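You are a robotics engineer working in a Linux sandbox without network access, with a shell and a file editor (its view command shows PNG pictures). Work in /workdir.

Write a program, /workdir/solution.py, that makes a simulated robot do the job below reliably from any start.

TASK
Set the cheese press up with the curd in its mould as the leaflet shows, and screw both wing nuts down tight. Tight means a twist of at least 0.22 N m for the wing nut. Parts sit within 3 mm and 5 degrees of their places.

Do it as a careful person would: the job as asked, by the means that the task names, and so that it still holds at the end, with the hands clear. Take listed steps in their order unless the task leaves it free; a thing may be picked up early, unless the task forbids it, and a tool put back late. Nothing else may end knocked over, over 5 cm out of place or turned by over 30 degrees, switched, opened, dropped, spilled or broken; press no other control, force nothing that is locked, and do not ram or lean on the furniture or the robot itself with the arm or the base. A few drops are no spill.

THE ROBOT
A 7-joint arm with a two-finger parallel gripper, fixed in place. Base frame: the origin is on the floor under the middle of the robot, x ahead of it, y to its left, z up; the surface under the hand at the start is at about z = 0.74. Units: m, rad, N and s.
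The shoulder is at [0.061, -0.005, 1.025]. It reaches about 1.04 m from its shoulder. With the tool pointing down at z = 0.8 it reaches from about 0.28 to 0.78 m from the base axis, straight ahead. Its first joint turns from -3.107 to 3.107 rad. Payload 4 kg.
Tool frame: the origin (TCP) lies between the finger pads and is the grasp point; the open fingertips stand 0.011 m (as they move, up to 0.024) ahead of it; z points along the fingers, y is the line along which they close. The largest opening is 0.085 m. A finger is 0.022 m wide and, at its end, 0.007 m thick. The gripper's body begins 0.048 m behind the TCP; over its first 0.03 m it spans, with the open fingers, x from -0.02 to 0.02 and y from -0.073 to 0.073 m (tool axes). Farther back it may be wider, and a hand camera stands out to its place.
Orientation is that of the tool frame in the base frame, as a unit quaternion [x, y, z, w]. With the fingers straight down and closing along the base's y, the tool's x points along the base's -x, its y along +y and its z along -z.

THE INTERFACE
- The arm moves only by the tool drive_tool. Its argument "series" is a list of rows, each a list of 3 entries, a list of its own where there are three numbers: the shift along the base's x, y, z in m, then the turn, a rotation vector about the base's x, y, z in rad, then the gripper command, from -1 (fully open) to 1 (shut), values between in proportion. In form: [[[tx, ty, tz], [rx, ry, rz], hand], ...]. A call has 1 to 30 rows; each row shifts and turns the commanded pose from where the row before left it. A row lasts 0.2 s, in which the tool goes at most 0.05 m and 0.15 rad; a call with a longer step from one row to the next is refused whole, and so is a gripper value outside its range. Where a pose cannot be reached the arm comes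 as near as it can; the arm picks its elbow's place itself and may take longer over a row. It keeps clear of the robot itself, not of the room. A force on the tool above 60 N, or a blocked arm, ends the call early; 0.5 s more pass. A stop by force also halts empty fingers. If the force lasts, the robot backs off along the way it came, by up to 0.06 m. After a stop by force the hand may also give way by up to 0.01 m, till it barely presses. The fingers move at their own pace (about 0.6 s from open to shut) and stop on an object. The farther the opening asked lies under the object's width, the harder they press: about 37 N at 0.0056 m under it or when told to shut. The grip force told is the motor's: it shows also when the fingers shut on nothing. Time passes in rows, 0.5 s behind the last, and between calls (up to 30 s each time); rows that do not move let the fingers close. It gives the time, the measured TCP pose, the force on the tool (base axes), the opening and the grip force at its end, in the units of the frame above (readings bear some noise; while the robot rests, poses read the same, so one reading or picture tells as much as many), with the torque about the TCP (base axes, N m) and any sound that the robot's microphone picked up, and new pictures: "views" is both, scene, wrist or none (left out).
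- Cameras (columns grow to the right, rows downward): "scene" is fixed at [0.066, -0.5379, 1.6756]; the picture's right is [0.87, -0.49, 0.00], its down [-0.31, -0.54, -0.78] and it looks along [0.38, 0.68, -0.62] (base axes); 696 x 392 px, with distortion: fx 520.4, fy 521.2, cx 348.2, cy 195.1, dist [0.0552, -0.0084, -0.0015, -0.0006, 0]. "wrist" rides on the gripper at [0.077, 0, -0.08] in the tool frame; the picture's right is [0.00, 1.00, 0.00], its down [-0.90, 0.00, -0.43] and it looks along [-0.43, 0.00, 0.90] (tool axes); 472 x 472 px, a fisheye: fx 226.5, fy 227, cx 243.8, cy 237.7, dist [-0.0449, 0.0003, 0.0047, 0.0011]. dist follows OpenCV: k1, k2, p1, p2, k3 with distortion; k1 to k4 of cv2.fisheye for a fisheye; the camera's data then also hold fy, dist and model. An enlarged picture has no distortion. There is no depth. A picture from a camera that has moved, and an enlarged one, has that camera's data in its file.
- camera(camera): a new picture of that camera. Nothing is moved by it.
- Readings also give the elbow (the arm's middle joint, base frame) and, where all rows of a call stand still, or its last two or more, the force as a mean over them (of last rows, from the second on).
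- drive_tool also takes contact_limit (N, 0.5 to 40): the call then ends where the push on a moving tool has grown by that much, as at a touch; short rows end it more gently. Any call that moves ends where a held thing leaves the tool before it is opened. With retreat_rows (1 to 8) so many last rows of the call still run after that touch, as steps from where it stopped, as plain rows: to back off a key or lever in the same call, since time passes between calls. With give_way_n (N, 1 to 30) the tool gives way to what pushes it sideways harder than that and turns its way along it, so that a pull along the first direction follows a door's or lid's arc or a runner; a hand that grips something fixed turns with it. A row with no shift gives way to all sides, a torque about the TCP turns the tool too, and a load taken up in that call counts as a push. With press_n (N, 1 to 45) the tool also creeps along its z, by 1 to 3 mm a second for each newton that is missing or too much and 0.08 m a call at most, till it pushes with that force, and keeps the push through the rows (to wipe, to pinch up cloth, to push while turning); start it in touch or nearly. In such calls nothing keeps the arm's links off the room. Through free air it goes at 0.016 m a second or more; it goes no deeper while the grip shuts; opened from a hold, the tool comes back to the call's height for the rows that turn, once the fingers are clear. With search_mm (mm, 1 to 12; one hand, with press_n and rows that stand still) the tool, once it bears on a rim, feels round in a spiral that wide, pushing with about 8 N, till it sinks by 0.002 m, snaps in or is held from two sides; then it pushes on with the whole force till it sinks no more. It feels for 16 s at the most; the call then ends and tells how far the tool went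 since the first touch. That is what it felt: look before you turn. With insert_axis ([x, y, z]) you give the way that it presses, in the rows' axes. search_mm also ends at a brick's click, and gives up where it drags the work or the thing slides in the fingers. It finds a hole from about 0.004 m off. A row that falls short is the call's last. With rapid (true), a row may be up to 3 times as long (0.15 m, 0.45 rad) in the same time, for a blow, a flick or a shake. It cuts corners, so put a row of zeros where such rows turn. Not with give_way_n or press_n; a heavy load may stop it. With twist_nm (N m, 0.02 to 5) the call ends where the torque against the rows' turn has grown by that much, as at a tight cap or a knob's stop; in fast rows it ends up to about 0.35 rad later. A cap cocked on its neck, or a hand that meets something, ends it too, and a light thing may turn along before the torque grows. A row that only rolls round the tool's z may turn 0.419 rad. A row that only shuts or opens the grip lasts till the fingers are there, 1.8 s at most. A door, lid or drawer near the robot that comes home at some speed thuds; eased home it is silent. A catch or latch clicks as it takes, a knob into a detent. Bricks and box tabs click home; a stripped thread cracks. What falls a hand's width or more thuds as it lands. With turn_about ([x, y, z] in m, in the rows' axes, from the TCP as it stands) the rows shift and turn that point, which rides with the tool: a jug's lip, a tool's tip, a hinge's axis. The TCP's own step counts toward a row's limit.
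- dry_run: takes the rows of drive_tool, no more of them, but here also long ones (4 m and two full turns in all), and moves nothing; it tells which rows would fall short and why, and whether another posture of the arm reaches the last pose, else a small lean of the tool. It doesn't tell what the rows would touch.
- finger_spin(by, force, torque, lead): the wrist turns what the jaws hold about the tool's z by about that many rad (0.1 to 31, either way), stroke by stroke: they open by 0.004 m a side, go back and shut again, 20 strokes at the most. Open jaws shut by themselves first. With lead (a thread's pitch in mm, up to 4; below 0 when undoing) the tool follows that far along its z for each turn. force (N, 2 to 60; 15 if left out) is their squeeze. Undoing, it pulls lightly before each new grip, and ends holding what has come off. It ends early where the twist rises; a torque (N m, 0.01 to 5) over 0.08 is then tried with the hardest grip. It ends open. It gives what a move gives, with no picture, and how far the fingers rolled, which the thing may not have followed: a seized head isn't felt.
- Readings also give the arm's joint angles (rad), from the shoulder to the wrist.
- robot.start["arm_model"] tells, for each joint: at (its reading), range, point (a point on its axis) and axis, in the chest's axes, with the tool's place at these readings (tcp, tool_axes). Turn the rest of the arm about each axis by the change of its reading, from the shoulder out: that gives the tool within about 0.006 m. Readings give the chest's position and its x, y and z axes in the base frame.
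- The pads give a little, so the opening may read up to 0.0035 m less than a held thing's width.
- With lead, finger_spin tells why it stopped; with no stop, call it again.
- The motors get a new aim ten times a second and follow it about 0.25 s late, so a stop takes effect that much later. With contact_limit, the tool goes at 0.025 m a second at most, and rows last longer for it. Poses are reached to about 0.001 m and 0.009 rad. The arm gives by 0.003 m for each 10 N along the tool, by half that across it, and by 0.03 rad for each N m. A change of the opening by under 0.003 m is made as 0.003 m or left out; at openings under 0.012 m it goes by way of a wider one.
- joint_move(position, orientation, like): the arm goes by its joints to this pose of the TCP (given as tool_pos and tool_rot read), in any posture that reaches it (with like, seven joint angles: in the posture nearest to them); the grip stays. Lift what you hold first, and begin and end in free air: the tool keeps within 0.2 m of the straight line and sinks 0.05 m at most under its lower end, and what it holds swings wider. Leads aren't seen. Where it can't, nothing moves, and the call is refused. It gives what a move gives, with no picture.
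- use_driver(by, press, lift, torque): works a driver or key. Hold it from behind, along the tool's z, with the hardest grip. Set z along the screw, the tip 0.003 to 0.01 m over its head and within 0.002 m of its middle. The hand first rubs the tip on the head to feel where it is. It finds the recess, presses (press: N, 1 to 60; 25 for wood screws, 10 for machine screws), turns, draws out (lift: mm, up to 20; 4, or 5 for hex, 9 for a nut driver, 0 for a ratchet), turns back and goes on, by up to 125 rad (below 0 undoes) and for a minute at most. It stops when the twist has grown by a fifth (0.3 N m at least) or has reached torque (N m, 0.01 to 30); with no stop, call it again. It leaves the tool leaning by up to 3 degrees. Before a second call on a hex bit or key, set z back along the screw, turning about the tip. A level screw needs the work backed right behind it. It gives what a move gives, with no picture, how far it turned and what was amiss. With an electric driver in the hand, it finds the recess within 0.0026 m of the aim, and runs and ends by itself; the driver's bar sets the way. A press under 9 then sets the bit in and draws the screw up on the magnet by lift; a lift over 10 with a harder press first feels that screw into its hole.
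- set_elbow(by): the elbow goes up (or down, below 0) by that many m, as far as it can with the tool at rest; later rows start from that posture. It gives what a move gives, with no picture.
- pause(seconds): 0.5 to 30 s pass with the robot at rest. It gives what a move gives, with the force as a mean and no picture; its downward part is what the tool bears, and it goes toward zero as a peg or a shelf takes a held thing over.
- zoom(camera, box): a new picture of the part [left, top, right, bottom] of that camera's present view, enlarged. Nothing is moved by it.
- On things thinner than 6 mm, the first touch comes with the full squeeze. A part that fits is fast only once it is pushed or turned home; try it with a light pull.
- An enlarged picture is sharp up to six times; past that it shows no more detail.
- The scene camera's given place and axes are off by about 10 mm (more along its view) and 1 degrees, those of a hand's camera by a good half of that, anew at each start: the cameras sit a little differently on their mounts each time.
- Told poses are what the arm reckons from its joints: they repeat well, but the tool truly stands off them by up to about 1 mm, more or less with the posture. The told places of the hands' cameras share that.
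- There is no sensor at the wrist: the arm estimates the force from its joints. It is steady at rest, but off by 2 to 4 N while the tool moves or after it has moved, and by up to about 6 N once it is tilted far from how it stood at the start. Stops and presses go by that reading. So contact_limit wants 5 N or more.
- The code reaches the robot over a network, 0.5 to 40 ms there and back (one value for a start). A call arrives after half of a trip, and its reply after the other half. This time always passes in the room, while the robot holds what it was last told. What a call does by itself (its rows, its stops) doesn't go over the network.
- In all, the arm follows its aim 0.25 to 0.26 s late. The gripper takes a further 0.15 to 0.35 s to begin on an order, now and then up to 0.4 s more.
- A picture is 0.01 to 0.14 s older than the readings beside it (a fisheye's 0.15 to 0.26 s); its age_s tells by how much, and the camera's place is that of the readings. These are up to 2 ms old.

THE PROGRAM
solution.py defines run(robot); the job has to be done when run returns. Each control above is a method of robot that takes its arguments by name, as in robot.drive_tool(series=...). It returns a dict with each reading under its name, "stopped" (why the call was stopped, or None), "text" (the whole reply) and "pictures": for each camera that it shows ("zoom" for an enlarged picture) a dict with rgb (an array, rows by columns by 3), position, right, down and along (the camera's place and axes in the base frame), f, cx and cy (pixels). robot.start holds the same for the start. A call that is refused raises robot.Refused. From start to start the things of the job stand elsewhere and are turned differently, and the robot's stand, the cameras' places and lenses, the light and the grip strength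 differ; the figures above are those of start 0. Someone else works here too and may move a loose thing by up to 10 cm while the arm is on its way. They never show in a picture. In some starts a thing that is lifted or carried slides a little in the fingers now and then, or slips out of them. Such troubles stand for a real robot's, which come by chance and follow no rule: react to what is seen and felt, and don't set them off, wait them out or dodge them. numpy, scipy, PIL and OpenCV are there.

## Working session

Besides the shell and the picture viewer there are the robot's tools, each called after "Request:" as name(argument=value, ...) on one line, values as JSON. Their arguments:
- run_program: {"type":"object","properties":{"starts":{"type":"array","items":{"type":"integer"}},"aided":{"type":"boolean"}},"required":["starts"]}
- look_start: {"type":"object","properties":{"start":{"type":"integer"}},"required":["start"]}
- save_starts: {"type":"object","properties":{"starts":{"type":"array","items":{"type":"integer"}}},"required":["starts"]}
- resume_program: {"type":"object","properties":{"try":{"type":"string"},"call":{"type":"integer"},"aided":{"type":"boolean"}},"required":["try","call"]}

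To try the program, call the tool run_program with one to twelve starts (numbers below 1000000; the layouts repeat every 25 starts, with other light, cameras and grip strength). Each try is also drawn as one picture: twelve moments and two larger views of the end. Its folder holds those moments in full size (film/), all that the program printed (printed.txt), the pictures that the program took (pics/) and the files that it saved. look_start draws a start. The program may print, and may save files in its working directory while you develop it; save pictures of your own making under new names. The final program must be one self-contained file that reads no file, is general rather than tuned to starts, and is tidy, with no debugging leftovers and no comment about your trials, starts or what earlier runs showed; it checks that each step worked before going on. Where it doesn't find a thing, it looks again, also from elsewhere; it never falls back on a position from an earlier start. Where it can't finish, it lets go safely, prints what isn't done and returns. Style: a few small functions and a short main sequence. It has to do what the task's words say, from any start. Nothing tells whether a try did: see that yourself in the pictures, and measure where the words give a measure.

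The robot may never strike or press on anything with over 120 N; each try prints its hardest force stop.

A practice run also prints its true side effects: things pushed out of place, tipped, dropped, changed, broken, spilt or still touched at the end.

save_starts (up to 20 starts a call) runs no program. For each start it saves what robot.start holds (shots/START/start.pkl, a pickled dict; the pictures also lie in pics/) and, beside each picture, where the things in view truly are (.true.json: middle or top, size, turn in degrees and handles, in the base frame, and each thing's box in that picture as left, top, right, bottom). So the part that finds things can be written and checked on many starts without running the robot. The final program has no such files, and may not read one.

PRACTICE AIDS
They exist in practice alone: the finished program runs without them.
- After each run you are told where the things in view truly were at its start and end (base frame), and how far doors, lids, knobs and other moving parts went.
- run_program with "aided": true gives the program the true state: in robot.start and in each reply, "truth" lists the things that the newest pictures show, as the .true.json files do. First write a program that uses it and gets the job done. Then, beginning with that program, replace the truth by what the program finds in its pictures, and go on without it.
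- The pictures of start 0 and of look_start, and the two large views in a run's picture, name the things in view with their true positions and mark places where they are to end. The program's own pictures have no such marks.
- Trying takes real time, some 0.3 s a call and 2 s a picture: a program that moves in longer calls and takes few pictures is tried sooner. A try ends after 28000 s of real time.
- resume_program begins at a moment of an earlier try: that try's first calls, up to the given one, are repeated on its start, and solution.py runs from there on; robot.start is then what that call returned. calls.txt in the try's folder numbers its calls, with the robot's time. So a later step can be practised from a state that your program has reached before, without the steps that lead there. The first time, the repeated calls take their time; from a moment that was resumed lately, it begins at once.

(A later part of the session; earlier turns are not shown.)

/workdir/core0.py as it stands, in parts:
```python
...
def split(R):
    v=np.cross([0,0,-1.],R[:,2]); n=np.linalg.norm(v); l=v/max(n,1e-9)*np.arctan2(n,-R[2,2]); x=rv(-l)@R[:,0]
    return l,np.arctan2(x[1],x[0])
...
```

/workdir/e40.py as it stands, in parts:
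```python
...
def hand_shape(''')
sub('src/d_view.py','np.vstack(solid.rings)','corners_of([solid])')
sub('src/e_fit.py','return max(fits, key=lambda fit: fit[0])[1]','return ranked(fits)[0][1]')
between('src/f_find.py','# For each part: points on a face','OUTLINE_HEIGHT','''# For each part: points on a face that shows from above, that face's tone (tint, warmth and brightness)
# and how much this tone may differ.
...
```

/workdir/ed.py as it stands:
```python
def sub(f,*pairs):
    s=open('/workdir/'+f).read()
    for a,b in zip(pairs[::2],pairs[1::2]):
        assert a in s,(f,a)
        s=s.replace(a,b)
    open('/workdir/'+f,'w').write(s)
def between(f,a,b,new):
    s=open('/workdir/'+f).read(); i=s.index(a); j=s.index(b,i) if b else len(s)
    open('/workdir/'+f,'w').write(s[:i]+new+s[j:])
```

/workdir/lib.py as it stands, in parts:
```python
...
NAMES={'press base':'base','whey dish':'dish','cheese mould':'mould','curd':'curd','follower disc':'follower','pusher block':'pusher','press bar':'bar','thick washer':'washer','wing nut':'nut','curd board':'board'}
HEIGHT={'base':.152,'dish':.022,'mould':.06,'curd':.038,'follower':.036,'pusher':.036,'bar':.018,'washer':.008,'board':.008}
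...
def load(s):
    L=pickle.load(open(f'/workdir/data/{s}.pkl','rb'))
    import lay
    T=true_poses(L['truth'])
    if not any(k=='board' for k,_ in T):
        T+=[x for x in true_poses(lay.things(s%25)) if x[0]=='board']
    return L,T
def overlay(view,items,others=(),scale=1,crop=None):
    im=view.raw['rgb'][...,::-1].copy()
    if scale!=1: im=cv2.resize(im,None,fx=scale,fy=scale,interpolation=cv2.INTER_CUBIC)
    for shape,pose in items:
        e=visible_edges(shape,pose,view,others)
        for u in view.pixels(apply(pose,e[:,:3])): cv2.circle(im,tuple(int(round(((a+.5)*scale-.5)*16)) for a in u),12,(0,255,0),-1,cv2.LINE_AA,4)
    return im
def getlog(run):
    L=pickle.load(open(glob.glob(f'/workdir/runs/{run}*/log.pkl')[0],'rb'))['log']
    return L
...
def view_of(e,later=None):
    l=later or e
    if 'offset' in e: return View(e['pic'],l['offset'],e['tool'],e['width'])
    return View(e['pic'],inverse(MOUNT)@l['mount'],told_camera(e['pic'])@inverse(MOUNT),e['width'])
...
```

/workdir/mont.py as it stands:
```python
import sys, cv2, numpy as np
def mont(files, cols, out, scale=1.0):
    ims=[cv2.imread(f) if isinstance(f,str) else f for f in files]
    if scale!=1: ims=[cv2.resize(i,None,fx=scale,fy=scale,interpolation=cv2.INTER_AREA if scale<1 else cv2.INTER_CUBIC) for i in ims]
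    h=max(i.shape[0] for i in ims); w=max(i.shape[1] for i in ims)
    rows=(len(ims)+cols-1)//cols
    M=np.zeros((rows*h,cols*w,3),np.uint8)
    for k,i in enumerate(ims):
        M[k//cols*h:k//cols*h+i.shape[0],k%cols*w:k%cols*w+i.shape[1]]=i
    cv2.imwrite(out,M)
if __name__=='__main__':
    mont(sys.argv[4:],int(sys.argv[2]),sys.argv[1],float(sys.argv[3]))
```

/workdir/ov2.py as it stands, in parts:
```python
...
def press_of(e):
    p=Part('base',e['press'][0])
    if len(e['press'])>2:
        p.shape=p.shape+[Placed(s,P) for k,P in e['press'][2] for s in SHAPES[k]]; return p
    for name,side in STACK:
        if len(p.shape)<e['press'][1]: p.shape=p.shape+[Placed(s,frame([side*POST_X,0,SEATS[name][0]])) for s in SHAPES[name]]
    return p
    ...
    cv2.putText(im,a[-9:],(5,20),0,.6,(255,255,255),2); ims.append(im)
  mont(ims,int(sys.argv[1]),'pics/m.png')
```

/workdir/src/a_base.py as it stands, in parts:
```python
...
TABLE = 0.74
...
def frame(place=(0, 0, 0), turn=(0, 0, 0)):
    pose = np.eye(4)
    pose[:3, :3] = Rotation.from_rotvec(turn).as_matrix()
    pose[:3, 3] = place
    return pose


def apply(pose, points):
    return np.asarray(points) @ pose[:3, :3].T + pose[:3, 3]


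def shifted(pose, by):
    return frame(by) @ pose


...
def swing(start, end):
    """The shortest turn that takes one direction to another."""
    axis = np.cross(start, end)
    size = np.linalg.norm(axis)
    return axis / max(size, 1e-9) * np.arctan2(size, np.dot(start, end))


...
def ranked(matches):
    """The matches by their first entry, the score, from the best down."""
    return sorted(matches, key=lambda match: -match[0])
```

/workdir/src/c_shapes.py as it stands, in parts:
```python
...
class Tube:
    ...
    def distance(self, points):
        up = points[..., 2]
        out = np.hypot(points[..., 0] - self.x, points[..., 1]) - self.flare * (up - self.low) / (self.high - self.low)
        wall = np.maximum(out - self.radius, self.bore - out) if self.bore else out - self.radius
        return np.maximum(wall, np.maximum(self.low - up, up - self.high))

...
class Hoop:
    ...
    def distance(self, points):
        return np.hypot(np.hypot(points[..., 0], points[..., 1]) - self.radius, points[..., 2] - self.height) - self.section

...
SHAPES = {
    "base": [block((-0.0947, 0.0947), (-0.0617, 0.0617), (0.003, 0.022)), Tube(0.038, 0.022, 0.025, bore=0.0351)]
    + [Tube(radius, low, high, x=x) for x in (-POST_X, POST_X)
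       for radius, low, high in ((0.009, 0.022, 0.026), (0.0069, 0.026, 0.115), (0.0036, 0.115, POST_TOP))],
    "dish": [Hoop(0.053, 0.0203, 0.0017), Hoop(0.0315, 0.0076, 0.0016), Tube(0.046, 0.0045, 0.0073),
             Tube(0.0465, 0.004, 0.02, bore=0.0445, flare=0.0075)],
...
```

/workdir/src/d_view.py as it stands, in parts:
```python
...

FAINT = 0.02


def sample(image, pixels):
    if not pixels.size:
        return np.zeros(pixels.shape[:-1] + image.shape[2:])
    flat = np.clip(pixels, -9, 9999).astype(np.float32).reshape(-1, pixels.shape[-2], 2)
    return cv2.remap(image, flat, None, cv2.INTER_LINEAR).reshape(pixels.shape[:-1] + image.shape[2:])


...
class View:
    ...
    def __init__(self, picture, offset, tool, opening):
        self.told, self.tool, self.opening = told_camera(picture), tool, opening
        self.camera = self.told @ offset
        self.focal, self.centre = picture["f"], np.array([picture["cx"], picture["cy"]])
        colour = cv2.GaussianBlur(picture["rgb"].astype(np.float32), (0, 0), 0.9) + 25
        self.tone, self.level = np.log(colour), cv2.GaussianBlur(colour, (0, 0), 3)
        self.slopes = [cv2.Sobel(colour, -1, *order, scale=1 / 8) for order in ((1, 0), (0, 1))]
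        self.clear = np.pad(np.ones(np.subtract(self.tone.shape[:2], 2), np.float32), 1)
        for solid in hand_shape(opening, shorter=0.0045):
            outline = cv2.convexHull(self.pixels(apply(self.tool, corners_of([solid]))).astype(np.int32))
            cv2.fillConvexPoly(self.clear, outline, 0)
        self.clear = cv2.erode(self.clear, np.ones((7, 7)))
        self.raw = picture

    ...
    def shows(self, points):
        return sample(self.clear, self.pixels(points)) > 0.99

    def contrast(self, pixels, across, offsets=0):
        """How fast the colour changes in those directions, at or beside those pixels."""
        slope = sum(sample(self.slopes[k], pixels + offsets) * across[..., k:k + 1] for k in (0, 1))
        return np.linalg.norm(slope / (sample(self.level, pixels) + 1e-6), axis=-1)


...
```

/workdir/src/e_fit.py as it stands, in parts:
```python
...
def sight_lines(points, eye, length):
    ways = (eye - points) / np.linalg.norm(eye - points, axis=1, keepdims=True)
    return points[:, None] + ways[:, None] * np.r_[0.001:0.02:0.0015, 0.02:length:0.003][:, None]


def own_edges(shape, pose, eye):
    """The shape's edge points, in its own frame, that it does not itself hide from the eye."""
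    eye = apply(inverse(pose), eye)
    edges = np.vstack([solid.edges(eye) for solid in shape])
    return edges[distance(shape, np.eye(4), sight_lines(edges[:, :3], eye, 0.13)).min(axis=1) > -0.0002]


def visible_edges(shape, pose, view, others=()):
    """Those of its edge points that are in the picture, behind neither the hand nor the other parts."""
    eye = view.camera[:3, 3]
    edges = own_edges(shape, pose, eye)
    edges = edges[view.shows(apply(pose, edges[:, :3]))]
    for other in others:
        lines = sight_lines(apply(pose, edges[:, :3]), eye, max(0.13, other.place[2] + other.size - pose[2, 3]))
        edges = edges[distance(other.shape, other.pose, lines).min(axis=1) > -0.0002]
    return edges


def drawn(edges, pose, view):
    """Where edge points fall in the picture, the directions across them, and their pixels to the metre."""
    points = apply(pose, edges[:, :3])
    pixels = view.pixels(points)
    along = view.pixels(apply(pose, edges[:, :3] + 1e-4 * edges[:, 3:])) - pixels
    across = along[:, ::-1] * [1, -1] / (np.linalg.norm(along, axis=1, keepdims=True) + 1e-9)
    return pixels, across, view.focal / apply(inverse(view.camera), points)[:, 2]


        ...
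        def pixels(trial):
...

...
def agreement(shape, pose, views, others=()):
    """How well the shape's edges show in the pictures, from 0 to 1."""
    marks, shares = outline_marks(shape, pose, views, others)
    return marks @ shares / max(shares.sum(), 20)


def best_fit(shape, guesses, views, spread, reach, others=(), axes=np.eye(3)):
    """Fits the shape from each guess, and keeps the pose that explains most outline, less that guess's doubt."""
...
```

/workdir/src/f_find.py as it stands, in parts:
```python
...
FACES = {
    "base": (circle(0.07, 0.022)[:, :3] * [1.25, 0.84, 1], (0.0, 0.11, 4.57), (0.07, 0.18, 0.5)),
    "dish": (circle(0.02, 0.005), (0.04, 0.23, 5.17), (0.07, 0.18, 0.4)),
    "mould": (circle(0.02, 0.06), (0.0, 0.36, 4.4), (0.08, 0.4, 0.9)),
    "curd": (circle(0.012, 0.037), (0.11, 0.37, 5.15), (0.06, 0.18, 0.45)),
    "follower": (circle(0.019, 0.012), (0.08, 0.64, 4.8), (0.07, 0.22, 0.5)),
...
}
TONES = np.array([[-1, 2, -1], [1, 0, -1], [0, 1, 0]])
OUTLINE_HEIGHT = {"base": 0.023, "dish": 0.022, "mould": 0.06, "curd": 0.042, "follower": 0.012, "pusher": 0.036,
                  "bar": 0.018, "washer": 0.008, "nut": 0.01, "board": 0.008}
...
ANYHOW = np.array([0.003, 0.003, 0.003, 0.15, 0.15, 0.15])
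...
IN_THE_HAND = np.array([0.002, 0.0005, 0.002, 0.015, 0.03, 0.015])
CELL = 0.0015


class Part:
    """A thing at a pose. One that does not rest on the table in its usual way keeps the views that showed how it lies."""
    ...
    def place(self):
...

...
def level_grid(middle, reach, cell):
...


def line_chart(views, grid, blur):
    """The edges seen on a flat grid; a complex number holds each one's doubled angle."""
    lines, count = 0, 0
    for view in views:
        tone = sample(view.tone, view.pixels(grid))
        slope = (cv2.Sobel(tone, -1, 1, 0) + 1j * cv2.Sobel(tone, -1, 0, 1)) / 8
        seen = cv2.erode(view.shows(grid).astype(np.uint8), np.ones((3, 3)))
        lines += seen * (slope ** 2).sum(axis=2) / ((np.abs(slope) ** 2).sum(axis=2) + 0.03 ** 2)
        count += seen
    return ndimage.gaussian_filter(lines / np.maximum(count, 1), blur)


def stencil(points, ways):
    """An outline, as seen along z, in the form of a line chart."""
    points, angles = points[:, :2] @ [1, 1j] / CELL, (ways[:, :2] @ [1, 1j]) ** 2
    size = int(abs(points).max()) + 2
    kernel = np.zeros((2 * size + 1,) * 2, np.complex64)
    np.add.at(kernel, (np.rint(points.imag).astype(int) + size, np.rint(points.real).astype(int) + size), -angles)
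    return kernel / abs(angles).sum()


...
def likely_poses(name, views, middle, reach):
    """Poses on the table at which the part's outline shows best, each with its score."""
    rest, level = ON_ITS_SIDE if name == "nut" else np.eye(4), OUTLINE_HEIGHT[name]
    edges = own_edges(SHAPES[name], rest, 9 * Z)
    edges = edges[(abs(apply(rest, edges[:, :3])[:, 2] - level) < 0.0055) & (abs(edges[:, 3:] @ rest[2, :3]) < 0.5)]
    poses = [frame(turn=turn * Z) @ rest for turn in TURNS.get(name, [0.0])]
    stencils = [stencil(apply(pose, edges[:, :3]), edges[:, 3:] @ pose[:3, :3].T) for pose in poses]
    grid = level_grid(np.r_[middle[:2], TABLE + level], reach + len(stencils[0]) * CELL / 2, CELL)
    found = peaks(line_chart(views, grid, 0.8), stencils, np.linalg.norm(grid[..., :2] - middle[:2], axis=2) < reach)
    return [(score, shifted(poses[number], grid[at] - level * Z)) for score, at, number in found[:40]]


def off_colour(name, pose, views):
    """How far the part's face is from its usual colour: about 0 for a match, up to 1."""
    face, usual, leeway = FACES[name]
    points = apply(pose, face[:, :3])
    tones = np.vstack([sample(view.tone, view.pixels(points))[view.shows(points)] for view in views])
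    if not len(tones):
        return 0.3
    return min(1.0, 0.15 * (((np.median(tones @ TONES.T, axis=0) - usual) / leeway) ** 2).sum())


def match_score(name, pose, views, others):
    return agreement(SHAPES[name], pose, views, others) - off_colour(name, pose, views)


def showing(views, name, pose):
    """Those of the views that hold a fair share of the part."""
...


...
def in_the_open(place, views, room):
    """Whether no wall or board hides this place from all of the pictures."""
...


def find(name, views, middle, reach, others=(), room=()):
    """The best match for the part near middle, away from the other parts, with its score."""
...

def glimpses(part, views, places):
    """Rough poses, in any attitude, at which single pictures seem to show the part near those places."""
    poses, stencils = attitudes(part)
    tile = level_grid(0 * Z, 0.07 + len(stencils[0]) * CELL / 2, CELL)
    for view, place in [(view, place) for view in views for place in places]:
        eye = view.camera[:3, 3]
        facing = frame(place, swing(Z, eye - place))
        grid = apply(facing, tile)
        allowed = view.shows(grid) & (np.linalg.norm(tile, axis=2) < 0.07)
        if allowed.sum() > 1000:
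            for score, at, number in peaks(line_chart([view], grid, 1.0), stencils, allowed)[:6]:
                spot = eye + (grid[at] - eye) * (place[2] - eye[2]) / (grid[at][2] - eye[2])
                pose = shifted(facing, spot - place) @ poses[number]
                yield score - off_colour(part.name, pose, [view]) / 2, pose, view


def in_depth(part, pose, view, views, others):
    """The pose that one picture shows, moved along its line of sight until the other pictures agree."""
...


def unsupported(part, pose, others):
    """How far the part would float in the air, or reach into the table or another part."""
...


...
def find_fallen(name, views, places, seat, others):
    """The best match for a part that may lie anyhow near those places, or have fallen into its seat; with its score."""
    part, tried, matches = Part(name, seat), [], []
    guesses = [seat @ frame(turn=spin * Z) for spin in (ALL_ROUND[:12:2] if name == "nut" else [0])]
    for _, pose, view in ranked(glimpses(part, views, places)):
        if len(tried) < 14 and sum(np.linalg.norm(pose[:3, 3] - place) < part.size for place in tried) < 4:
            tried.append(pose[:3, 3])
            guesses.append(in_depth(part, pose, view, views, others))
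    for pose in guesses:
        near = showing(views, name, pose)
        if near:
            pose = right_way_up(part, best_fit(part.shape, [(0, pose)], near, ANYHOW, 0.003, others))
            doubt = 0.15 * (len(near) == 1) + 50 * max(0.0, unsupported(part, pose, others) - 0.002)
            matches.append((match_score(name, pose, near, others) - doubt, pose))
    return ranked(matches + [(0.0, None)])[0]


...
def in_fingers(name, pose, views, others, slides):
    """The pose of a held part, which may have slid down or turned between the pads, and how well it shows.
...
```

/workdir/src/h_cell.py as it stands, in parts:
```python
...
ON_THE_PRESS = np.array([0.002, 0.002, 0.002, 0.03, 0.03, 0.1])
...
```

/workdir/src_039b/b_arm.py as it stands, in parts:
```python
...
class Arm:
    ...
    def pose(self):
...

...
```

```bash
cd /workdir && cat > t31.py <<'EOF'
from lib import *
from ov2 import press_of
run,n,name=sys.argv[1].split(':'); D=pickle.load(open(glob.glob(f'runs/{run}*/log.pkl')[0],'rb')); L=D['log']
C=[e for e in L if e['stack'][-1].startswith(('choose','search')) and e['n']<=int(n)]
C=C[-7:] if C[-1]['stack'][-1].startswith('search') else C[-4:]
views=[view_of(e) for e in C]; press=press_of(C[-1]); others=[press]+[Part(k,P) for k,P in C[-1]['loose']]
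T={tuple(t['centre']):t for e in C for t in e['truth'] if NAMES.get(t['name'])==name}; print([(k,t['tilt']) for k,t in T.items()], press.place)
c=np.array(list(T)[int(sys.argv[2]) if len(sys.argv)>2 else 0]); part=Part(name,np.eye(4))
print('shows',[bool(v.shows(c[None])[0]) for v in views], in_the_open(c,views,D['room']))
ims=[]
for s,p,v in ranked(glimpses(part,views,[c+[.01,.02,0]]))[:6]:
    t=time.process_time(); q=in_depth(part,p,v,views,others); t1=time.process_time(); near=showing(views,name,q); r=best_fit(part.shape,[(0,q)],near,ANYHOW,.003,others) if near else q
    print('%.2f'%s,views.index(v),(apply(p,part.middle)-c)*1e3,(apply(q,part.middle)-c)*1e3,(apply(r,part.middle)-c)*1e3,'tilt %.0f agr %.2f col %.2f uns %.1f'%(np.degrees(np.arccos(r[2,2])),agreement(part.shape,r,views,others),off_colour(name,r,views),1e3*unsupported(part,r,others)),len(near),'%.1f %.1f s'%(t1-t,time.process_time()-t1))
    u=v.pixels(c[None])[0]*2; R=int(part.size*v.focal/np.linalg.norm(v.camera[:3,3]-c)*3.6)
    for P in p,r: ims.append(cv2.resize(cv2.getRectSubPix(overlay(v,[(part.shape,P)],others,2),(2*R,2*R),(float(u[0]),float(u[1]))),(240,240)))
mont(ims,6,sys.argv[3] if len(sys.argv)>3 else 'pics/m.png')
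EOF
export OMP_NUM_THREADS=1; python3 t31.py 039_start31:104:mould 0 pics/a.png;  python3 t31.py 038_start36:722:nut 0 pics/b.png; python3 mont.py pics/m.png 1 1 pics/a.png pics/b.png
```

```text
[((0.448, 0.5, 0.769), 90)] [0.56 0.38 0.74]
shows [True, True, False, False] True
0.44 1 [41.19 -2.74  0.  ] [37.95 -4.47 19.33] [37.8  -3.15 18.62] tilt 76 agr 0.31 col 0.05 uns 4.4 2 0.3 0.2 s
0.41 0 [-1.23 -4.65  0.  ] [-0.82 -2.51 -1.69] [-0.96 -1.94 -1.63] tilt 105 agr 0.33 col 0.04 uns 7.8 2 0.3 0.2 s
0.38 1 [59.35  3.25  0.  ] [55.2   1.39 15.47] [54.55  2.46 13.89] tilt 76 agr 0.28 col 0.08 uns 0.2 2 0.3 0.2 s
0.34 1 [2.24 4.74 0.  ] [ 3.68  6.85 -1.92] [ 3.53  7.39 -0.86] tilt 83 agr 0.41 col 0.04 uns 3.8 2 0.3 0.2 s
0.30 0 [-19.93 -16.16   0.  ] [-11.4   -6.17 -26.58] [-10.88  -6.56 -25.91] tilt 18 agr 0.22 col 0.08 uns 35.3 2 0.3 0.3 s
0.30 0 [69.39  5.52  0.  ] [ 80.02  11.02 -17.48] [ 80.46   9.83 -17.91] tilt 103 agr 0.22 col 0.07 uns 23.5 2 0.3 0.2 s
[((0.632, 0.421, 0.754), 49), ((0.644, 0.341, 0.892), 0)] [0.58 0.36 0.74]
shows [True, True, True, False] True
0.27 2 [ 15.48 -14.92   0.  ] [ 15.43 -14.85   8.41] [ 15.37 -15.13  10.92] tilt 144 agr 0.15 col 0.46 uns 2.4 4 0.4 0.2 s
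0.25 1 [-3.06  6.52  0.  ] [-1.05  4.93 -8.02] [-1.58  4.55 -5.4 ] tilt 92 agr 0.23 col 0.20 uns 12.5 4 0.4 0.2 s
0.18 1 [10.    0.16  0.  ] [ 5.74  0.39 10.01] [7.29 0.31 7.11] tilt 111 agr 0.20 col 0.26 uns 1.5 3 0.4 0.2 s
0.18 2 [0.88 2.89 0.  ] [  1.41 -17.98  39.44] [  1.12 -18.16  36.31] tilt 152 agr 0.23 col 0.40 uns 4.8 4 0.4 0.2 s
0.10 2 [ 26.42 -47.23   0.  ] [ 24.97 -58.95  30.23] [ 24.28 -59.41  30.88] tilt 79 agr 0.23 col 0.78 uns 2.6 3 0.4 0.2 s
0.09 0 [-66.97   0.86   0.  ] [-98.29 -11.07  49.61] [-99.42 -12.24  50.37] tilt 120 agr 0.22 col 0.66 uns 0.7 2 0.4 0.1 s
```

View /workdir/pics/m.png

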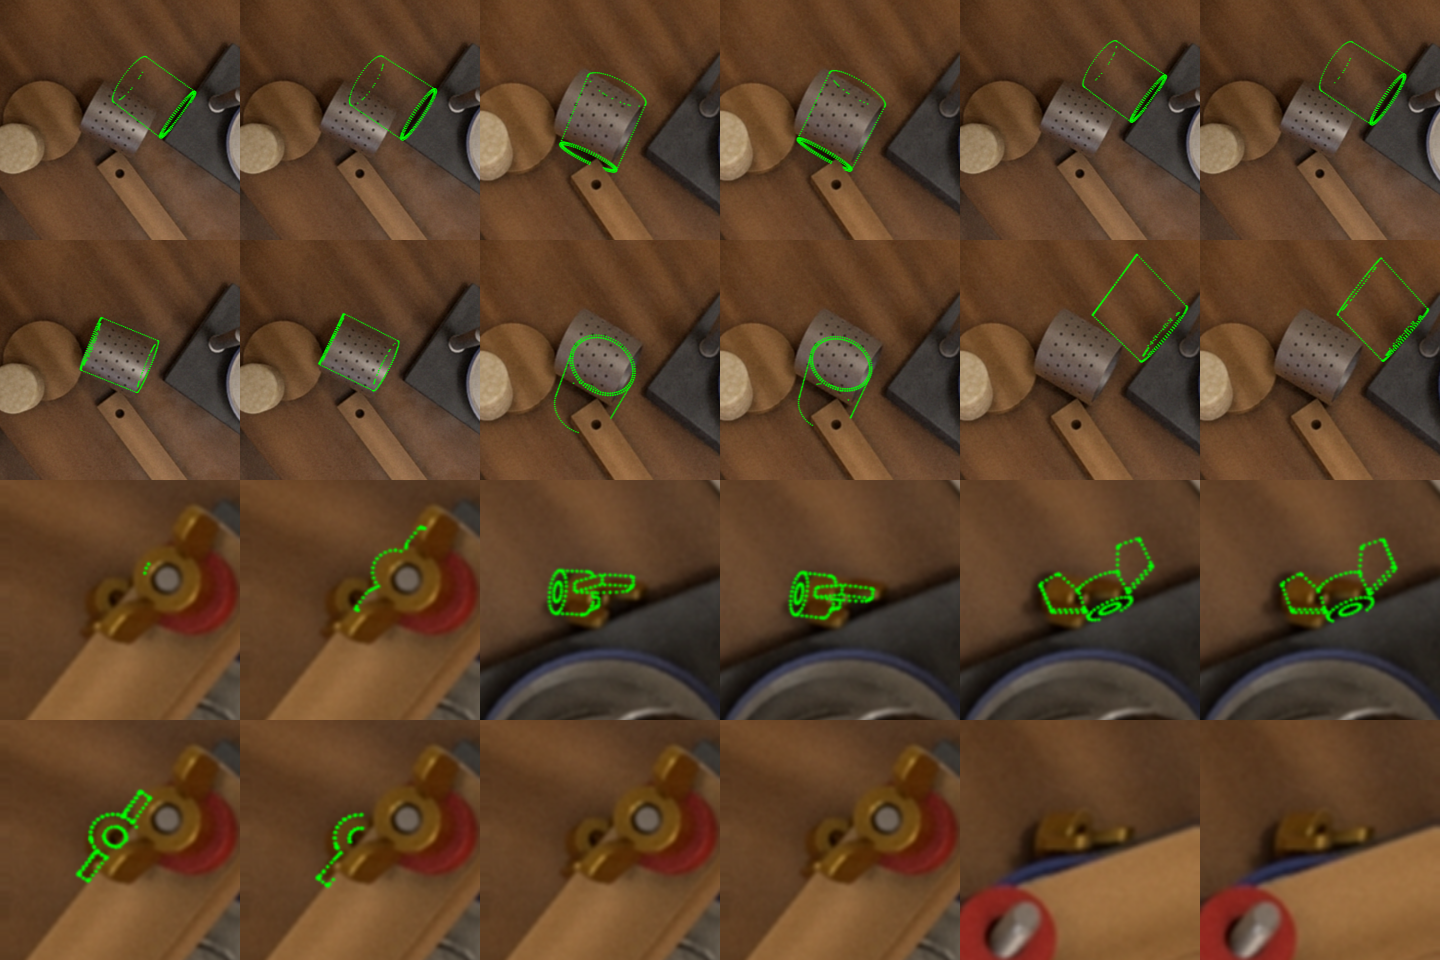

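```bash
cd /workdir && cat > t32.py <<'EOF'
from lib import *
ims=[]
for a,k in (('039_start31:104:mould',0),('038_start36:722:nut',0),('039_start35:595:nut',0),('038_start35:233:curd',0)):
    run,n,name=a.split(':'); L=getlog(run)
    C=[e for e in L if e['stack'][-1].startswith(('choose','search')) and e['n']<=int(n)][-4:]
    T={tuple(t['centre']):t for e in C for t in e['truth'] if NAMES.get(t['name'])==name}; c=np.array(list(T)[k])
    v=[view_of(e) for e in C]; v=[x for x in v if x.shows(c[None])[0]][-1 if name=='mould' else 0 if '36' not in run else 1]
    grid=apply(frame(c,swing(Z,v.camera[:3,3]-c)),level_grid(0*Z,.09,CELL))
    tone=sample(v.tone,v.pixels(grid)); T3=tone@TONES.T.astype(np.float32)
    slope=(cv2.Sobel(tone,-1,1,0)+1j*cv2.Sobel(tone,-1,0,1))/8
    old=(slope**2).sum(2)/((abs(slope)**2).sum(2)+.03**2)
    S=np.vstack([slope.real.reshape(-1,3),slope.imag.reshape(-1,3)]); S=S[np.linalg.norm(S,axis=1)>0]
    S=S[np.linalg.norm(S,axis=1)<np.percentile(np.linalg.norm(S,axis=1),85)]
    w,V=np.linalg.eigh(np.cov(S.T)); print(np.sqrt(w)*1e3,V.T, v.focal,v.tone.shape)
    sl=slope@V/np.sqrt(w); new=(sl**2).sum(2)/((abs(sl)**2).sum(2)+6**2)
    g=lambda x:cv2.cvtColor(np.clip(x*255,0,255).astype(np.uint8),cv2.COLOR_GRAY2BGR)
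    ims+=[cv2.resize(x,(240,240)) for x in (np.clip(np.exp(tone[...,::-1])-25,0,255).astype(np.uint8),g(.5+T3[...,0]),g(T3[...,1]),g(abs(ndimage.gaussian_filter(old,1))*1.5),g(abs(ndimage.gaussian_filter(new,1))*1.5))]
mont(ims,5,'pics/m.png')
EOF
export OMP_NUM_THREADS=1; python3 t32.py
```

```text
[ 3.52  7.69 27.71] [[ 0.54 -0.79  0.28]
 [-0.65 -0.19  0.73]
 [-0.53 -0.58 -0.62]] 406.2 (472, 472, 3)
[ 4.05 12.84 34.52] [[ 0.53 -0.8   0.3 ]
 [-0.63 -0.14  0.76]
 [-0.57 -0.59 -0.58]] 406.2 (472, 472, 3)
[ 1.76  6.44 18.85] [[ 0.54 -0.79  0.29]
 [-0.65 -0.17  0.74]
 [-0.54 -0.58 -0.6 ]] 406.2 (472, 472, 3)
[ 3.49 20.77 55.33] [[ 0.51 -0.8   0.31]
 [-0.65 -0.12  0.75]
 [-0.56 -0.59 -0.58]] 406.2 (472, 472, 3)
```

View /workdir/pics/m.png

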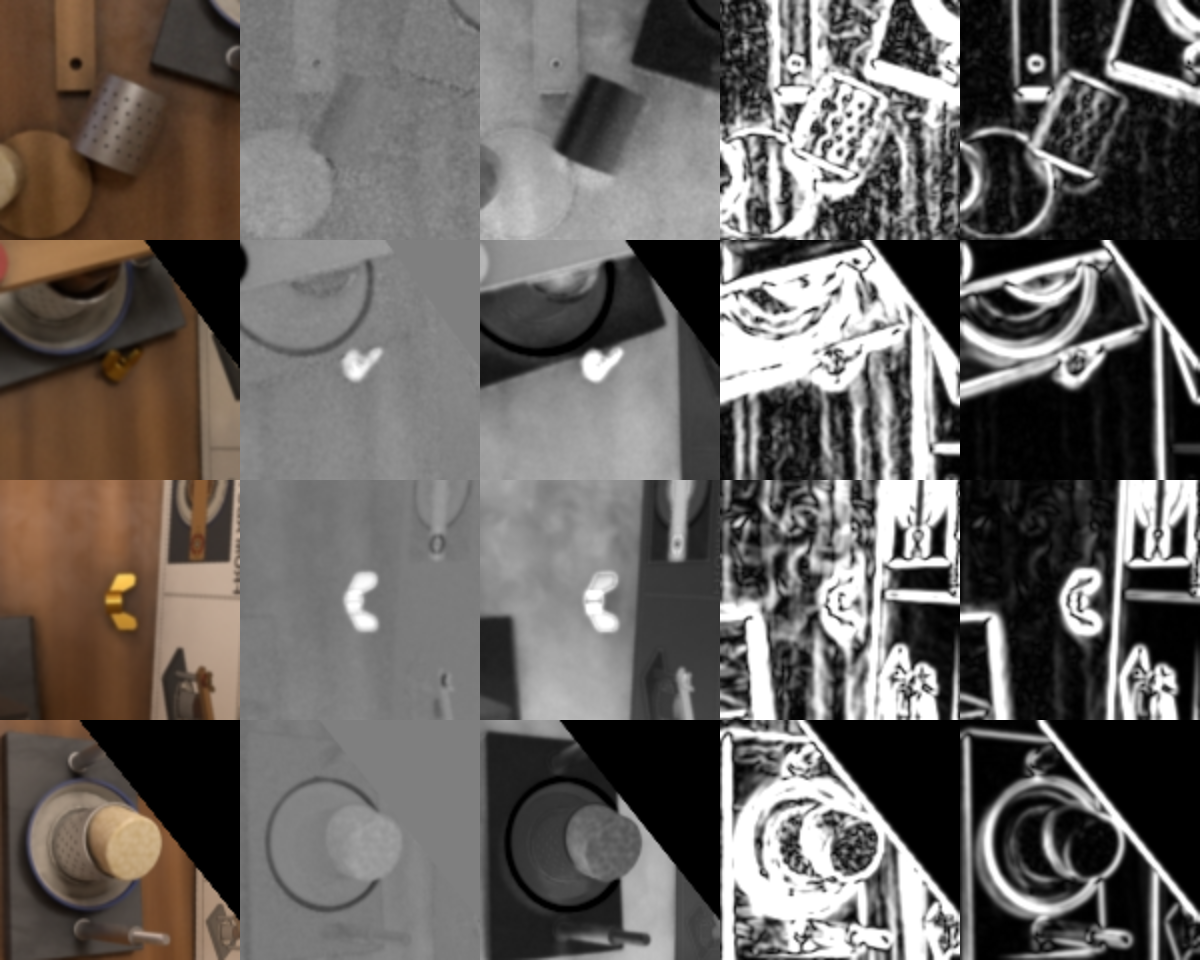

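```bash
cd /workdir && cat > e42.py <<'EOF'
from ed import *
f='src/f_find.py'
sub(f,'''        tone = sample(view.tone, view.pixels(grid))
        slope = (cv2.Sobel(tone, -1, 1, 0) + 1j * cv2.Sobel(tone, -1, 0, 1)) / 8
''','''        tone = sample(view.tone, view.pixels(grid)) * weights
        slope = (cv2.Sobel(tone, -1, 1, 0) + 1j * cv2.Sobel(tone, -1, 0, 1)) / 8
''','def line_chart(views, grid, blur):','def line_chart(views, grid, weights):','+ 0.03 ** 2)','+ 1)','count, 1), blur)','count, 1), 0.9)',
'line_chart(views, grid, 0.8)','line_chart(views, grid, USUAL)','line_chart([view], grid, 1.0)','line_chart([view], grid, ODD)',
'CELL = 0.0015','CELL = 0.0015\nUSUAL, ODD = np.array([14., 24, 58]), np.array([28., 20, 14])',
'TONES = np.array([[-1, 2, -1], [1, 0, -1], [0, 1, 0]])\n','',
'''    return kernel / abs(angles).sum()''','''    kernel /= np.maximum(abs(kernel), 1)
    return kernel / abs(kernel).sum()''',
'''def off_colour(name, pose, views):
    """How far the part's face is from its usual colour: about 0 for a match, up to 1."""
    face, usual, leeway = FACES[name]
    points = apply(pose, face[:, :3])
''','''def strangeness(name, tones):
    """How far these tones are from that of the part's face: about 0 for a match, up to 1."""
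    return np.minimum(1.0, 0.15 * (((tones - FACES[name][1]) / FACES[name][2]) ** 2).sum(axis=-1))


def off_colour(name, pose, views):
    points = apply(pose, FACES[name][0][:, :3])
''','''    if not len(tones):
        return 0.3
    return min(1.0, 0.15 * (((np.median(tones @ TONES.T, axis=0) - usual) / leeway) ** 2).sum())
''','''    return strangeness(name, np.median(tones, axis=0)) if len(tones) else 0.3
''','''        allowed = view.shows(grid) & (np.linalg.norm(tile, axis=2) < 0.07)
        if allowed.sum() > 1000:''','''        alike = view.shows(grid) & (strangeness(part.name, sample(view.tone, view.pixels(grid))) < 0.3)
        allowed = (ndimage.uniform_filter(alike * 1.0, int(part.size / CELL)) > 0.2) & (np.linalg.norm(tile, axis=2) < 0.07)
        if allowed.any():''')
sub('src/d_view.py','FAINT = 0.02\n','''FAINT = 0.02
TONES = np.float32([[-1, 1, 0], [2, 0, 1], [-1, -1, 0]])
''','np.log(colour),','np.log(colour) @ TONES,',
'return np.linalg.norm(slope / (sample(self.level, pixels) + 1e-6), axis=-1)','return np.linalg.norm(slope / (sample(self.level, pixels) + 1e-6) @ BOOST, axis=-1)',
'TONES = ','BOOST = np.array([[-1, 2, -1], [1, 0, -1], [1, 1, 1]]).T / np.sqrt([6, 2, 3]) * [3, 1.5, 0.9]\nTONES = ')
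EOF
python3 e42.py; export OMP_NUM_THREADS=1; python3 t31.py 039_start31:104:mould 0 pics/a.png;  python3 t31.py 038_start36:722:nut 0 pics/b.png; python3 mont.py pics/m.png 1 1 pics/a.png pics/b.png
```

```text
[((0.448, 0.5, 0.769), 90)] [0.56 0.38 0.74]
shows [True, True, False, False] True
0.38 0 [0.7  1.66 0.  ] [-0.09  1.94 -0.59] [-0.44  1.13  0.36] tilt 91 agr 0.52 col 0.06 uns 0.5 2 0.3 0.2 s
0.31 1 [41.19 -2.74  0.  ] [37.79 -4.49 19.26] [37.73 -3.11 18.71] tilt 76 agr 0.31 col 0.05 uns 4.5 2 0.3 0.2 s
0.30 1 [2.24 4.74 0.  ] [ 3.66  6.82 -1.69] [ 3.43  7.37 -0.7 ] tilt 83 agr 0.40 col 0.04 uns 3.7 2 0.3 0.2 s
0.28 0 [67.47  3.77  0.  ] [ 74.79   7.99 -13.15] [ 75.02   5.88 -15.37] tilt 99 agr 0.24 col 0.07 uns 19.1 2 0.3 0.2 s
0.24 1 [56.31  1.75  0.  ] [52.35  0.25 14.41] [50.41  1.   14.95] tilt 77 agr 0.28 col 0.06 uns 0.7 2 0.3 0.2 s
0.23 0 [-4.72 43.17 -0.  ] [-2.44 44.56 -6.14] [-2.7  43.88 -5.49] tilt 68 agr 0.20 col 0.05 uns 14.3 2 0.3 0.3 s
[((0.632, 0.421, 0.754), 49), ((0.644, 0.341, 0.892), 0)] [0.58 0.36 0.74]
shows [True, True, True, False] True
0.35 2 [ 14.03 -14.93   0.  ] [ 14.84   5.36 -43.67] [ 11.82   3.1  -44.14] tilt 24 agr 0.34 col 0.79 uns 44.2 4 0.4 0.3 s
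0.30 1 [-1.38  0.5   0.  ] [-1.01  0.88  0.27] [-0.53  1.   -0.33] tilt 47 agr 0.45 col 0.16 uns 0.5 4 0.4 0.2 s
0.26 0 [-6.19  5.24  0.  ] [-1.2   4.88 -6.67] [-1.16  4.84 -6.1 ] tilt 91 agr 0.27 col 0.38 uns 5.4 4 0.4 0.2 s
0.21 2 [0.88 2.89 0.  ] [  0.83 -18.13  38.97] [ -1.63 -17.99  40.45] tilt 152 agr 0.24 col 0.54 uns 4.2 4 0.4 0.2 s
0.13 1 [-15.72   5.36   0.  ] [-33.44   9.55  47.26] [-34.93   8.46  49.76] tilt 157 agr 0.22 col 0.60 uns 12.6 2 0.4 0.1 s
0.05 2 [ 34.05 -24.36   0.  ] [ 31.47 -34.72  24.52] [ 31.44 -36.06  24.73] tilt 129 agr 0.19 col 0.77 uns 5.7 3 0.4 0.2 s
```

View /workdir/pics/m.png

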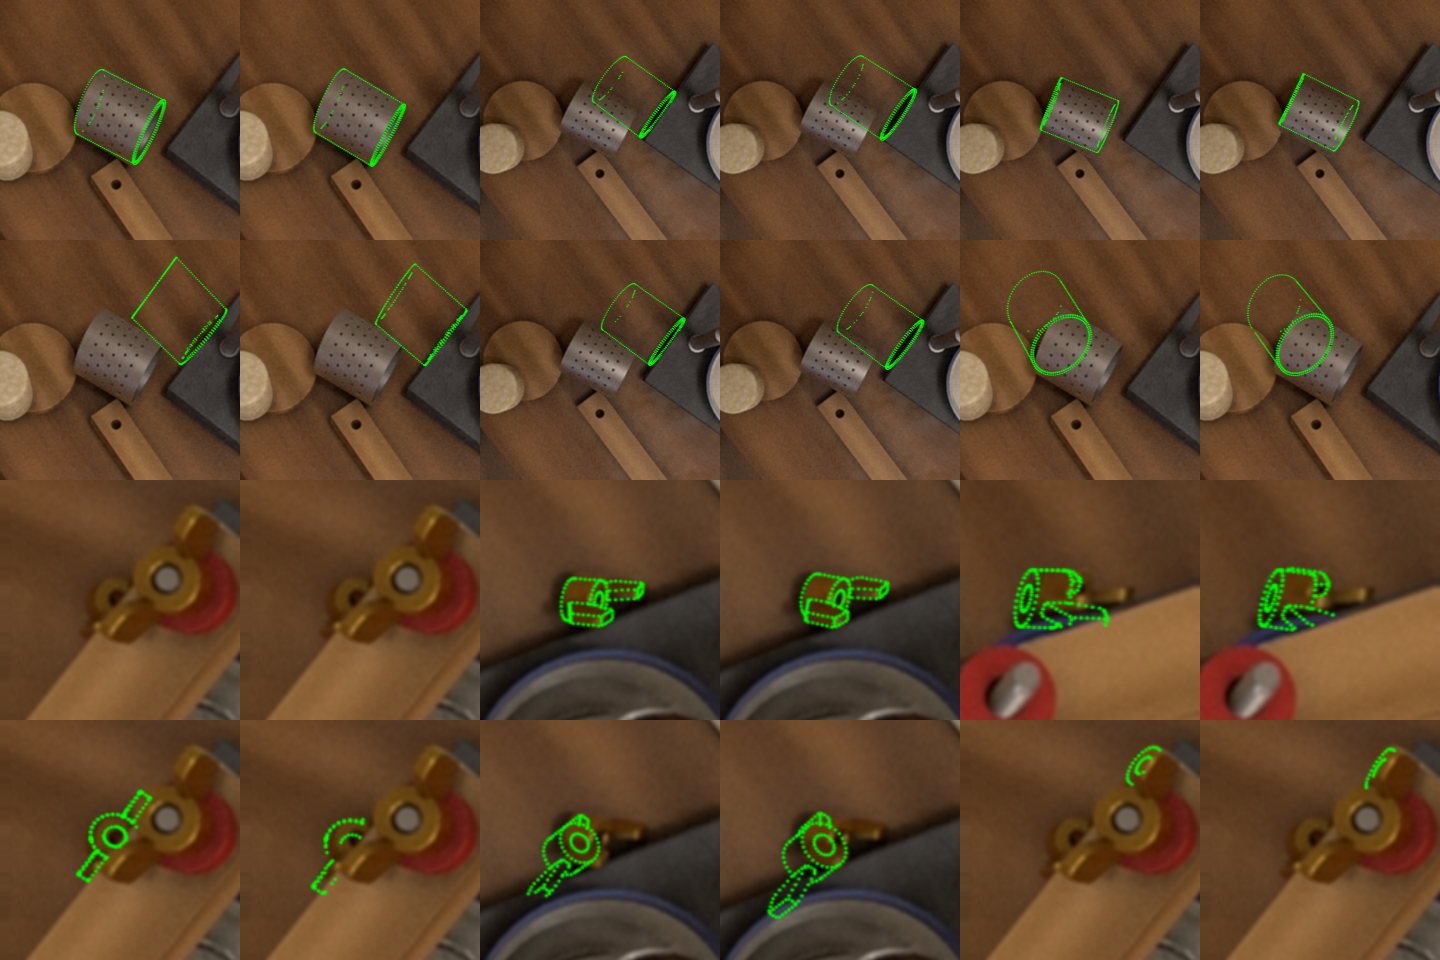

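```bash
cd /workdir && cat > e43.py <<'EOF'
from ed import *
between('src/e_fit.py','def visible_edges','def drawn','''def in_sight(points, view, others):
    """Which of the points are in the picture, behind neither the hand nor the other parts."""
    seen = view.shows(points)
    for other in others:
        lines = sight_lines(points[seen], view.camera[:3, 3], max(0.13, other.place[2] + other.size - points[:, 2].min()))
        if cdist([other.place], lines.reshape(-1, 3)).min(initial=1) < other.size + 0.01:
            seen[seen] = distance(other.shape, other.pose, lines).min(axis=1) > -0.0002
    return seen


def visible_edges(shape, pose, view, others=()):
    edges = own_edges(shape, pose, view.camera[:3, 3])
    return edges[in_sight(apply(pose, edges[:, :3]), view, others)]


''')
sub('src/f_find.py','def off_colour(name, pose, views):','def off_colour(name, pose, views, others=()):','[view.shows(points)] for view in views])\n    return str','[in_sight(points, view, others)] for view in views])\n    return str',
'others) - off_colour(name, pose, views)','others) - off_colour(name, pose, views, others)','def glimpses(part, views, places):','def glimpses(part, views, places, others):',
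'off_colour(part.name, pose, [view]) / 2','off_colour(part.name, pose, [view], others) / 2','glimpses(part, views, places))','glimpses(part, views, places, others))')
sub('t31.py','0]]))[:6]','0]],others))[:6]')
EOF
python3 e43.py; cat > t33.py <<'EOF'
"""regression of the plain fits on logged aided runs"""
import lib
from lib import *
from ov2 import press_of
from collections import defaultdict
H=dict(HEIGHT,nut=.023)
def err(name,pose,truth):
    c=apply(pose,H[name]/2*Z); T=[t for t in truth or [] if NAMES.get(t['name'])==name]
    if not T: return None
    t=min(T,key=lambda t:np.linalg.norm(t['centre']-c)); d=(c-t['centre'])*1e3
    return [np.hypot(*d[:2]),abs(d[2]),abs(np.degrees(np.arccos(min(1,abs(pose[2,2]))))-min(t['tilt'],180-t['tilt']))]
B0=np.array([[-1, 2, -1], [1, 0, -1], [1, 1, 1]]).T / np.sqrt([6, 2, 3])
SETS=eval(sys.argv[2]); R=defaultdict(list); only=sys.argv[3].split(',') if len(sys.argv)>3 else None
for f in sorted(glob.glob(f'runs/{sys.argv[1]}*/log.pkl')):
    L=pickle.load(open(f,'rb'))['log']; seen=set()
    for i,e in enumerate(L[:-1]):
        st=e['stack'][-1].split(); 
        if len(st)<2 or st[0] not in('sight','line_up','inspect') or only and st[1] not in only or st[1]=='bar' and st[0]=='line_up': continue
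        name=st[1]; v=view_of(e); press=press_of(e)
        for k,w in enumerate(SETS):
            lib.BOOST=B0*w
            if st[0]=='sight':
                P=[P for n,P in L[i+1]['loose'] if n==name and v.shows(P[None,:3,3])[0]]
                if not P: continue
                P=min(P,key=lambda P:np.linalg.norm(v.pixels(P[None,:3,3])-236))
                if P[2,3]>TABLE+.015: continue
                others=[press]+[Part(n,Q) for n,Q in L[i+1]['loose'] if Q is not P]
                s,p=find(name,[v],P[:3,3]+[.002,.001,0],.015,others)
            elif st[0]=='line_up':
                p,s=in_fingers(name,v.tool@e['held'][1],[v],[press],(0,.003,.006))
            else:
                if L[i+1]['stack']!=e['stack'] or L[i+1]['n']-e['n']>5: continue
                vs=[v,view_of(L[i+1])]; press=press_of(L[min(i+2,len(L)-1)]); press.shape=press_of(e).shape
                P=max([P for n,P in e['loose'] if n==name],key=lambda P:P[2,3])
                p=best_fit(SHAPES[name],[(0.05*bool(r),shifted(P,r*Z)) for r in(0,-.006,.006)],vs,ON_THE_PRESS,.002,[press]); s=match_score(name,p,vs,[press])
            x=err(name,p,e['truth']) if p is not None else None
            if x: R[st[0],name,k].append([s]+x+[off_colour(name,p,[v],[press])])
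for key in sorted(R):
    a=np.array(R[key]); print('%-8s %-8s %d'%key,'n %3d'%len(a),'score',np.percentile(a[:,0],[0,10,50]),'xy',np.percentile(a[:,1],[50,90,100]),'z',np.percentile(a[:,2],[50,90]),'tilt',np.percentile(a[:,3],[50,90]),'col',np.percentile(a[:,4],[50,100]))
EOF
export OMP_NUM_THREADS=1; time python3 t33.py 039 "[[1,1,1],[3,1.5,.9]]"
```

```text
inspect  bar      0 n   5 score [0.43 0.55 0.76] xy [0.57 1.01 1.27] z [0.23 0.84] tilt [0.53 0.66] col [0.13 0.37]
inspect  bar      1 n   5 score [0.45 0.57 0.77] xy [0.56 1.02 1.28] z [0.18 0.76] tilt [0.53 0.67] col [0.13 0.37]
inspect  curd     0 n   6 score [0.55 0.56 0.62] xy [2.79 3.73 4.43] z [1.42 3.93] tilt [1.72 2.88] col [0.12 0.48]
inspect  curd     1 n   6 score [0.57 0.57 0.59] xy [2.79 3.88 4.47] z [1.44 3.84] tilt [1.62 2.9 ] col [0.12 0.48]
inspect  dish     0 n   6 score [0.66 0.71 0.77] xy [0.98 1.47 1.66] z [0.19 0.67] tilt [0.2  0.44] col [0.03 0.05]
inspect  dish     1 n   6 score [0.66 0.71 0.78] xy [0.96 1.48 1.71] z [0.23 0.77] tilt [0.23 0.44] col [0.03 0.05]
inspect  follower 0 n   5 score [0.51 0.57 0.66] xy [0.53 1.14 1.16] z [0.99 1.85] tilt [0.39 0.53] col [0.24 0.35]
inspect  follower 1 n   5 score [0.5  0.56 0.66] xy [0.49 1.15 1.16] z [0.89 1.85] tilt [0.36 0.51] col [0.24 0.34]
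inspect  mould    0 n   5 score [0.79 0.8  0.81] xy [0.69 1.31 1.4 ] z [0.46 0.59] tilt [0.16 0.23] col [0.04 0.08]
inspect  mould    1 n   5 score [0.79 0.8  0.8 ] xy [0.69 1.31 1.4 ] z [0.45 0.6 ] tilt [0.15 0.23] col [0.04 0.08]
inspect  nut      0 n  16 score [-0.91 -0.46  0.53] xy [  0.82 140.2  141.03] z [  1.37 145.3 ] tilt [ 0.64 60.02] col [0.2 1. ]
inspect  nut      1 n  16 score [-0.89 -0.46  0.55] xy [  0.86 140.14 141.02] z [  1.46 145.33] tilt [ 0.58 60.43] col [0.2 1. ]
inspect  pusher   0 n   5 score [0.72 0.72 0.76] xy [0.7  1.6  1.82] z [0.71 1.15] tilt [1.64 2.04] col [0.04 0.19]
inspect  pusher   1 n   5 score [0.72 0.73 0.76] xy [0.69 1.6  1.84] z [0.69 1.06] tilt [1.6  2.02] col [0.04 0.18]
inspect  washer   0 n   8 score [0.58 0.62 0.72] xy [0.79 1.07 1.08] z [0.34 1.18] tilt [1.13 2.13] col [0.15 0.31]
inspect  washer   1 n   8 score [0.63 0.67 0.78] xy [0.81 1.03 1.05] z [0.39 0.98] tilt [0.76 1.96] col [0.15 0.31]
line_up  curd     0 n  13 score [0.04 0.32 0.61] xy [1.3  5.61 7.13] z [  2.08 133.46] tilt [0.78 2.86] col [0.16 0.86]
line_up  curd     1 n  13 score [0.12 0.33 0.64] xy [1.3  5.66 7.1 ] z [  2.09 133.43] tilt [0.74 2.87] col [0.16 0.87]
line_up  dish     0 n  12 score [0.55 0.58 0.75] xy [1.04 1.31 2.19] z [0.43 1.38] tilt [0.5  2.82] col [0.04 0.06]
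line_up  dish     1 n  12 score [0.56 0.59 0.75] xy [0.97 1.3  2.23] z [0.53 1.38] tilt [0.49 2.8 ] col [0.04 0.06]
line_up  follower 0 n  10 score [0.59 0.65 0.7 ] xy [0.62 1.45 1.48] z [0.84 1.17] tilt [0.36 0.81] col [0.22 0.33]
line_up  follower 1 n  10 score [0.58 0.66 0.72] xy [0.6  1.47 1.63] z [0.72 1.13] tilt [0.34 0.68] col [0.22 0.33]
line_up  mould    0 n  11 score [0.67 0.7  0.76] xy [1.23 2.03 2.92] z [0.66 1.11] tilt [0.58 1.75] col [0.02 0.09]
line_up  mould    1 n  11 score [0.66 0.71 0.75] xy [1.24 2.03 2.91] z [0.66 1.1 ] tilt [0.61 1.52] col [0.02 0.09]
line_up  nut      0 n  33 score [0.57 0.63 0.67] xy [1.52 1.94 2.28] z [1.32 2.9 ] tilt [0.4  0.72] col [0.15 0.38]
line_up  nut      1 n  33 score [0.68 0.68 0.71] xy [1.51 1.95 2.31] z [1.31 2.9 ] tilt [0.38 0.86] col [0.16 0.38]
line_up  pusher   0 n  10 score [0.67 0.69 0.79] xy [0.79 0.94 1.09] z [0.27 0.54] tilt [1.61 2.07] col [0.16 0.21]
line_up  pusher   1 n  10 score [0.64 0.69 0.8 ] xy [0.75 0.94 1.09] z [0.27 0.55] tilt [1.43 1.88] col [0.16 0.21]
line_up  washer   0 n  17 score [0.7  0.73 0.77] xy [0.78 1.08 2.03] z [0.39 1.1 ] tilt [0.57 0.8 ] col [0.16 0.25]
line_up  washer   1 n  17 score [0.72 0.76 0.82] xy [0.82 1.07 2.02] z [0.38 1.1 ] tilt [0.52 0.81] col [0.16 0.25]
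sight    bar      0 n  10 score [0.72 0.76 0.83] xy [0.77 1.3  1.32] z [0.19 0.39] tilt [0.06 0.09] col [0.12 0.24]
sight    bar      1 n  10 score [0.72 0.74 0.83] xy [0.77 1.3  1.32] z [0.17 0.39] tilt [0.06 0.09] col [0.12 0.24]
sight    curd     0 n  10 score [0.64 0.71 0.86] xy [0.97 1.24 1.42] z [0.22 0.55] tilt [0.31 1.3 ] col [0.03 0.09]
sight    curd     1 n  10 score [0.62 0.7  0.86] xy [0.94 1.25 1.42] z [0.23 0.55] tilt [0.21 1.3 ] col [0.03 0.09]
sight    dish     0 n  14 score [0.5  0.55 0.72] xy [0.49 1.23 1.84] z [0.1 0.2] tilt [0.03 0.05] col [0.03 0.16]
sight    dish     1 n  14 score [0.51 0.55 0.72] xy [0.48 1.24 1.84] z [0.09 0.21] tilt [0.03 0.05] col [0.03 0.16]
sight    follower 0 n  10 score [0.7  0.71 0.8 ] xy [0.64 1.06 1.34] z [0.17 0.31] tilt [0.04 0.07] col [0.03 0.09]
sight    follower 1 n  10 score [0.7  0.72 0.81] xy [0.65 1.06 1.34] z [0.16 0.33] tilt [0.03 0.06] col [0.03 0.09]
sight    mould    0 n  15 score [0.03 0.7  0.75] xy [ 0.66  1.22 55.76] z [0.5  0.64] tilt [0.1  0.16] col [0.11 0.2 ]
sight    mould    1 n  16 score [0.01 0.36 0.75] xy [ 0.69 28.56 62.41] z [0.55 0.72] tilt [0.11 0.2 ] col [0.11 0.2 ]
sight    nut      0 n  22 score [0.41 0.59 0.68] xy [0.77 1.14 1.62] z [0.75 0.83] tilt [0.01 0.02] col [0.06 0.39]
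sight    nut      1 n  22 score [0.42 0.63 0.71] xy [0.75 1.15 1.66] z [0.8  0.83] tilt [0.02 0.02] col [0.06 0.39]
sight    pusher   0 n  10 score [0.51 0.55 0.66] xy [0.95 1.02 1.04] z [0.12 0.28] tilt [0.04 0.05] col [0.05 0.21]
sight    pusher   1 n  10 score [0.49 0.57 0.66] xy [0.95 1.01 1.03] z [0.19 0.28] tilt [0.04 0.06] col [0.06 0.21]
sight    washer   0 n  32 score [0.5  0.59 0.82] xy [0.55 1.09 2.19] z [0.03 0.07] tilt [0.01 0.01] col [0.06 0.26]
sight    washer   1 n  32 score [0.56 0.64 0.86] xy [0.61 1.11 2.18] z [0.05 0.1 ] tilt [0.01 0.02] col [0.06 0.26]
real	2m25.015s
user	2m24.599s
sys	0m0.282s
```

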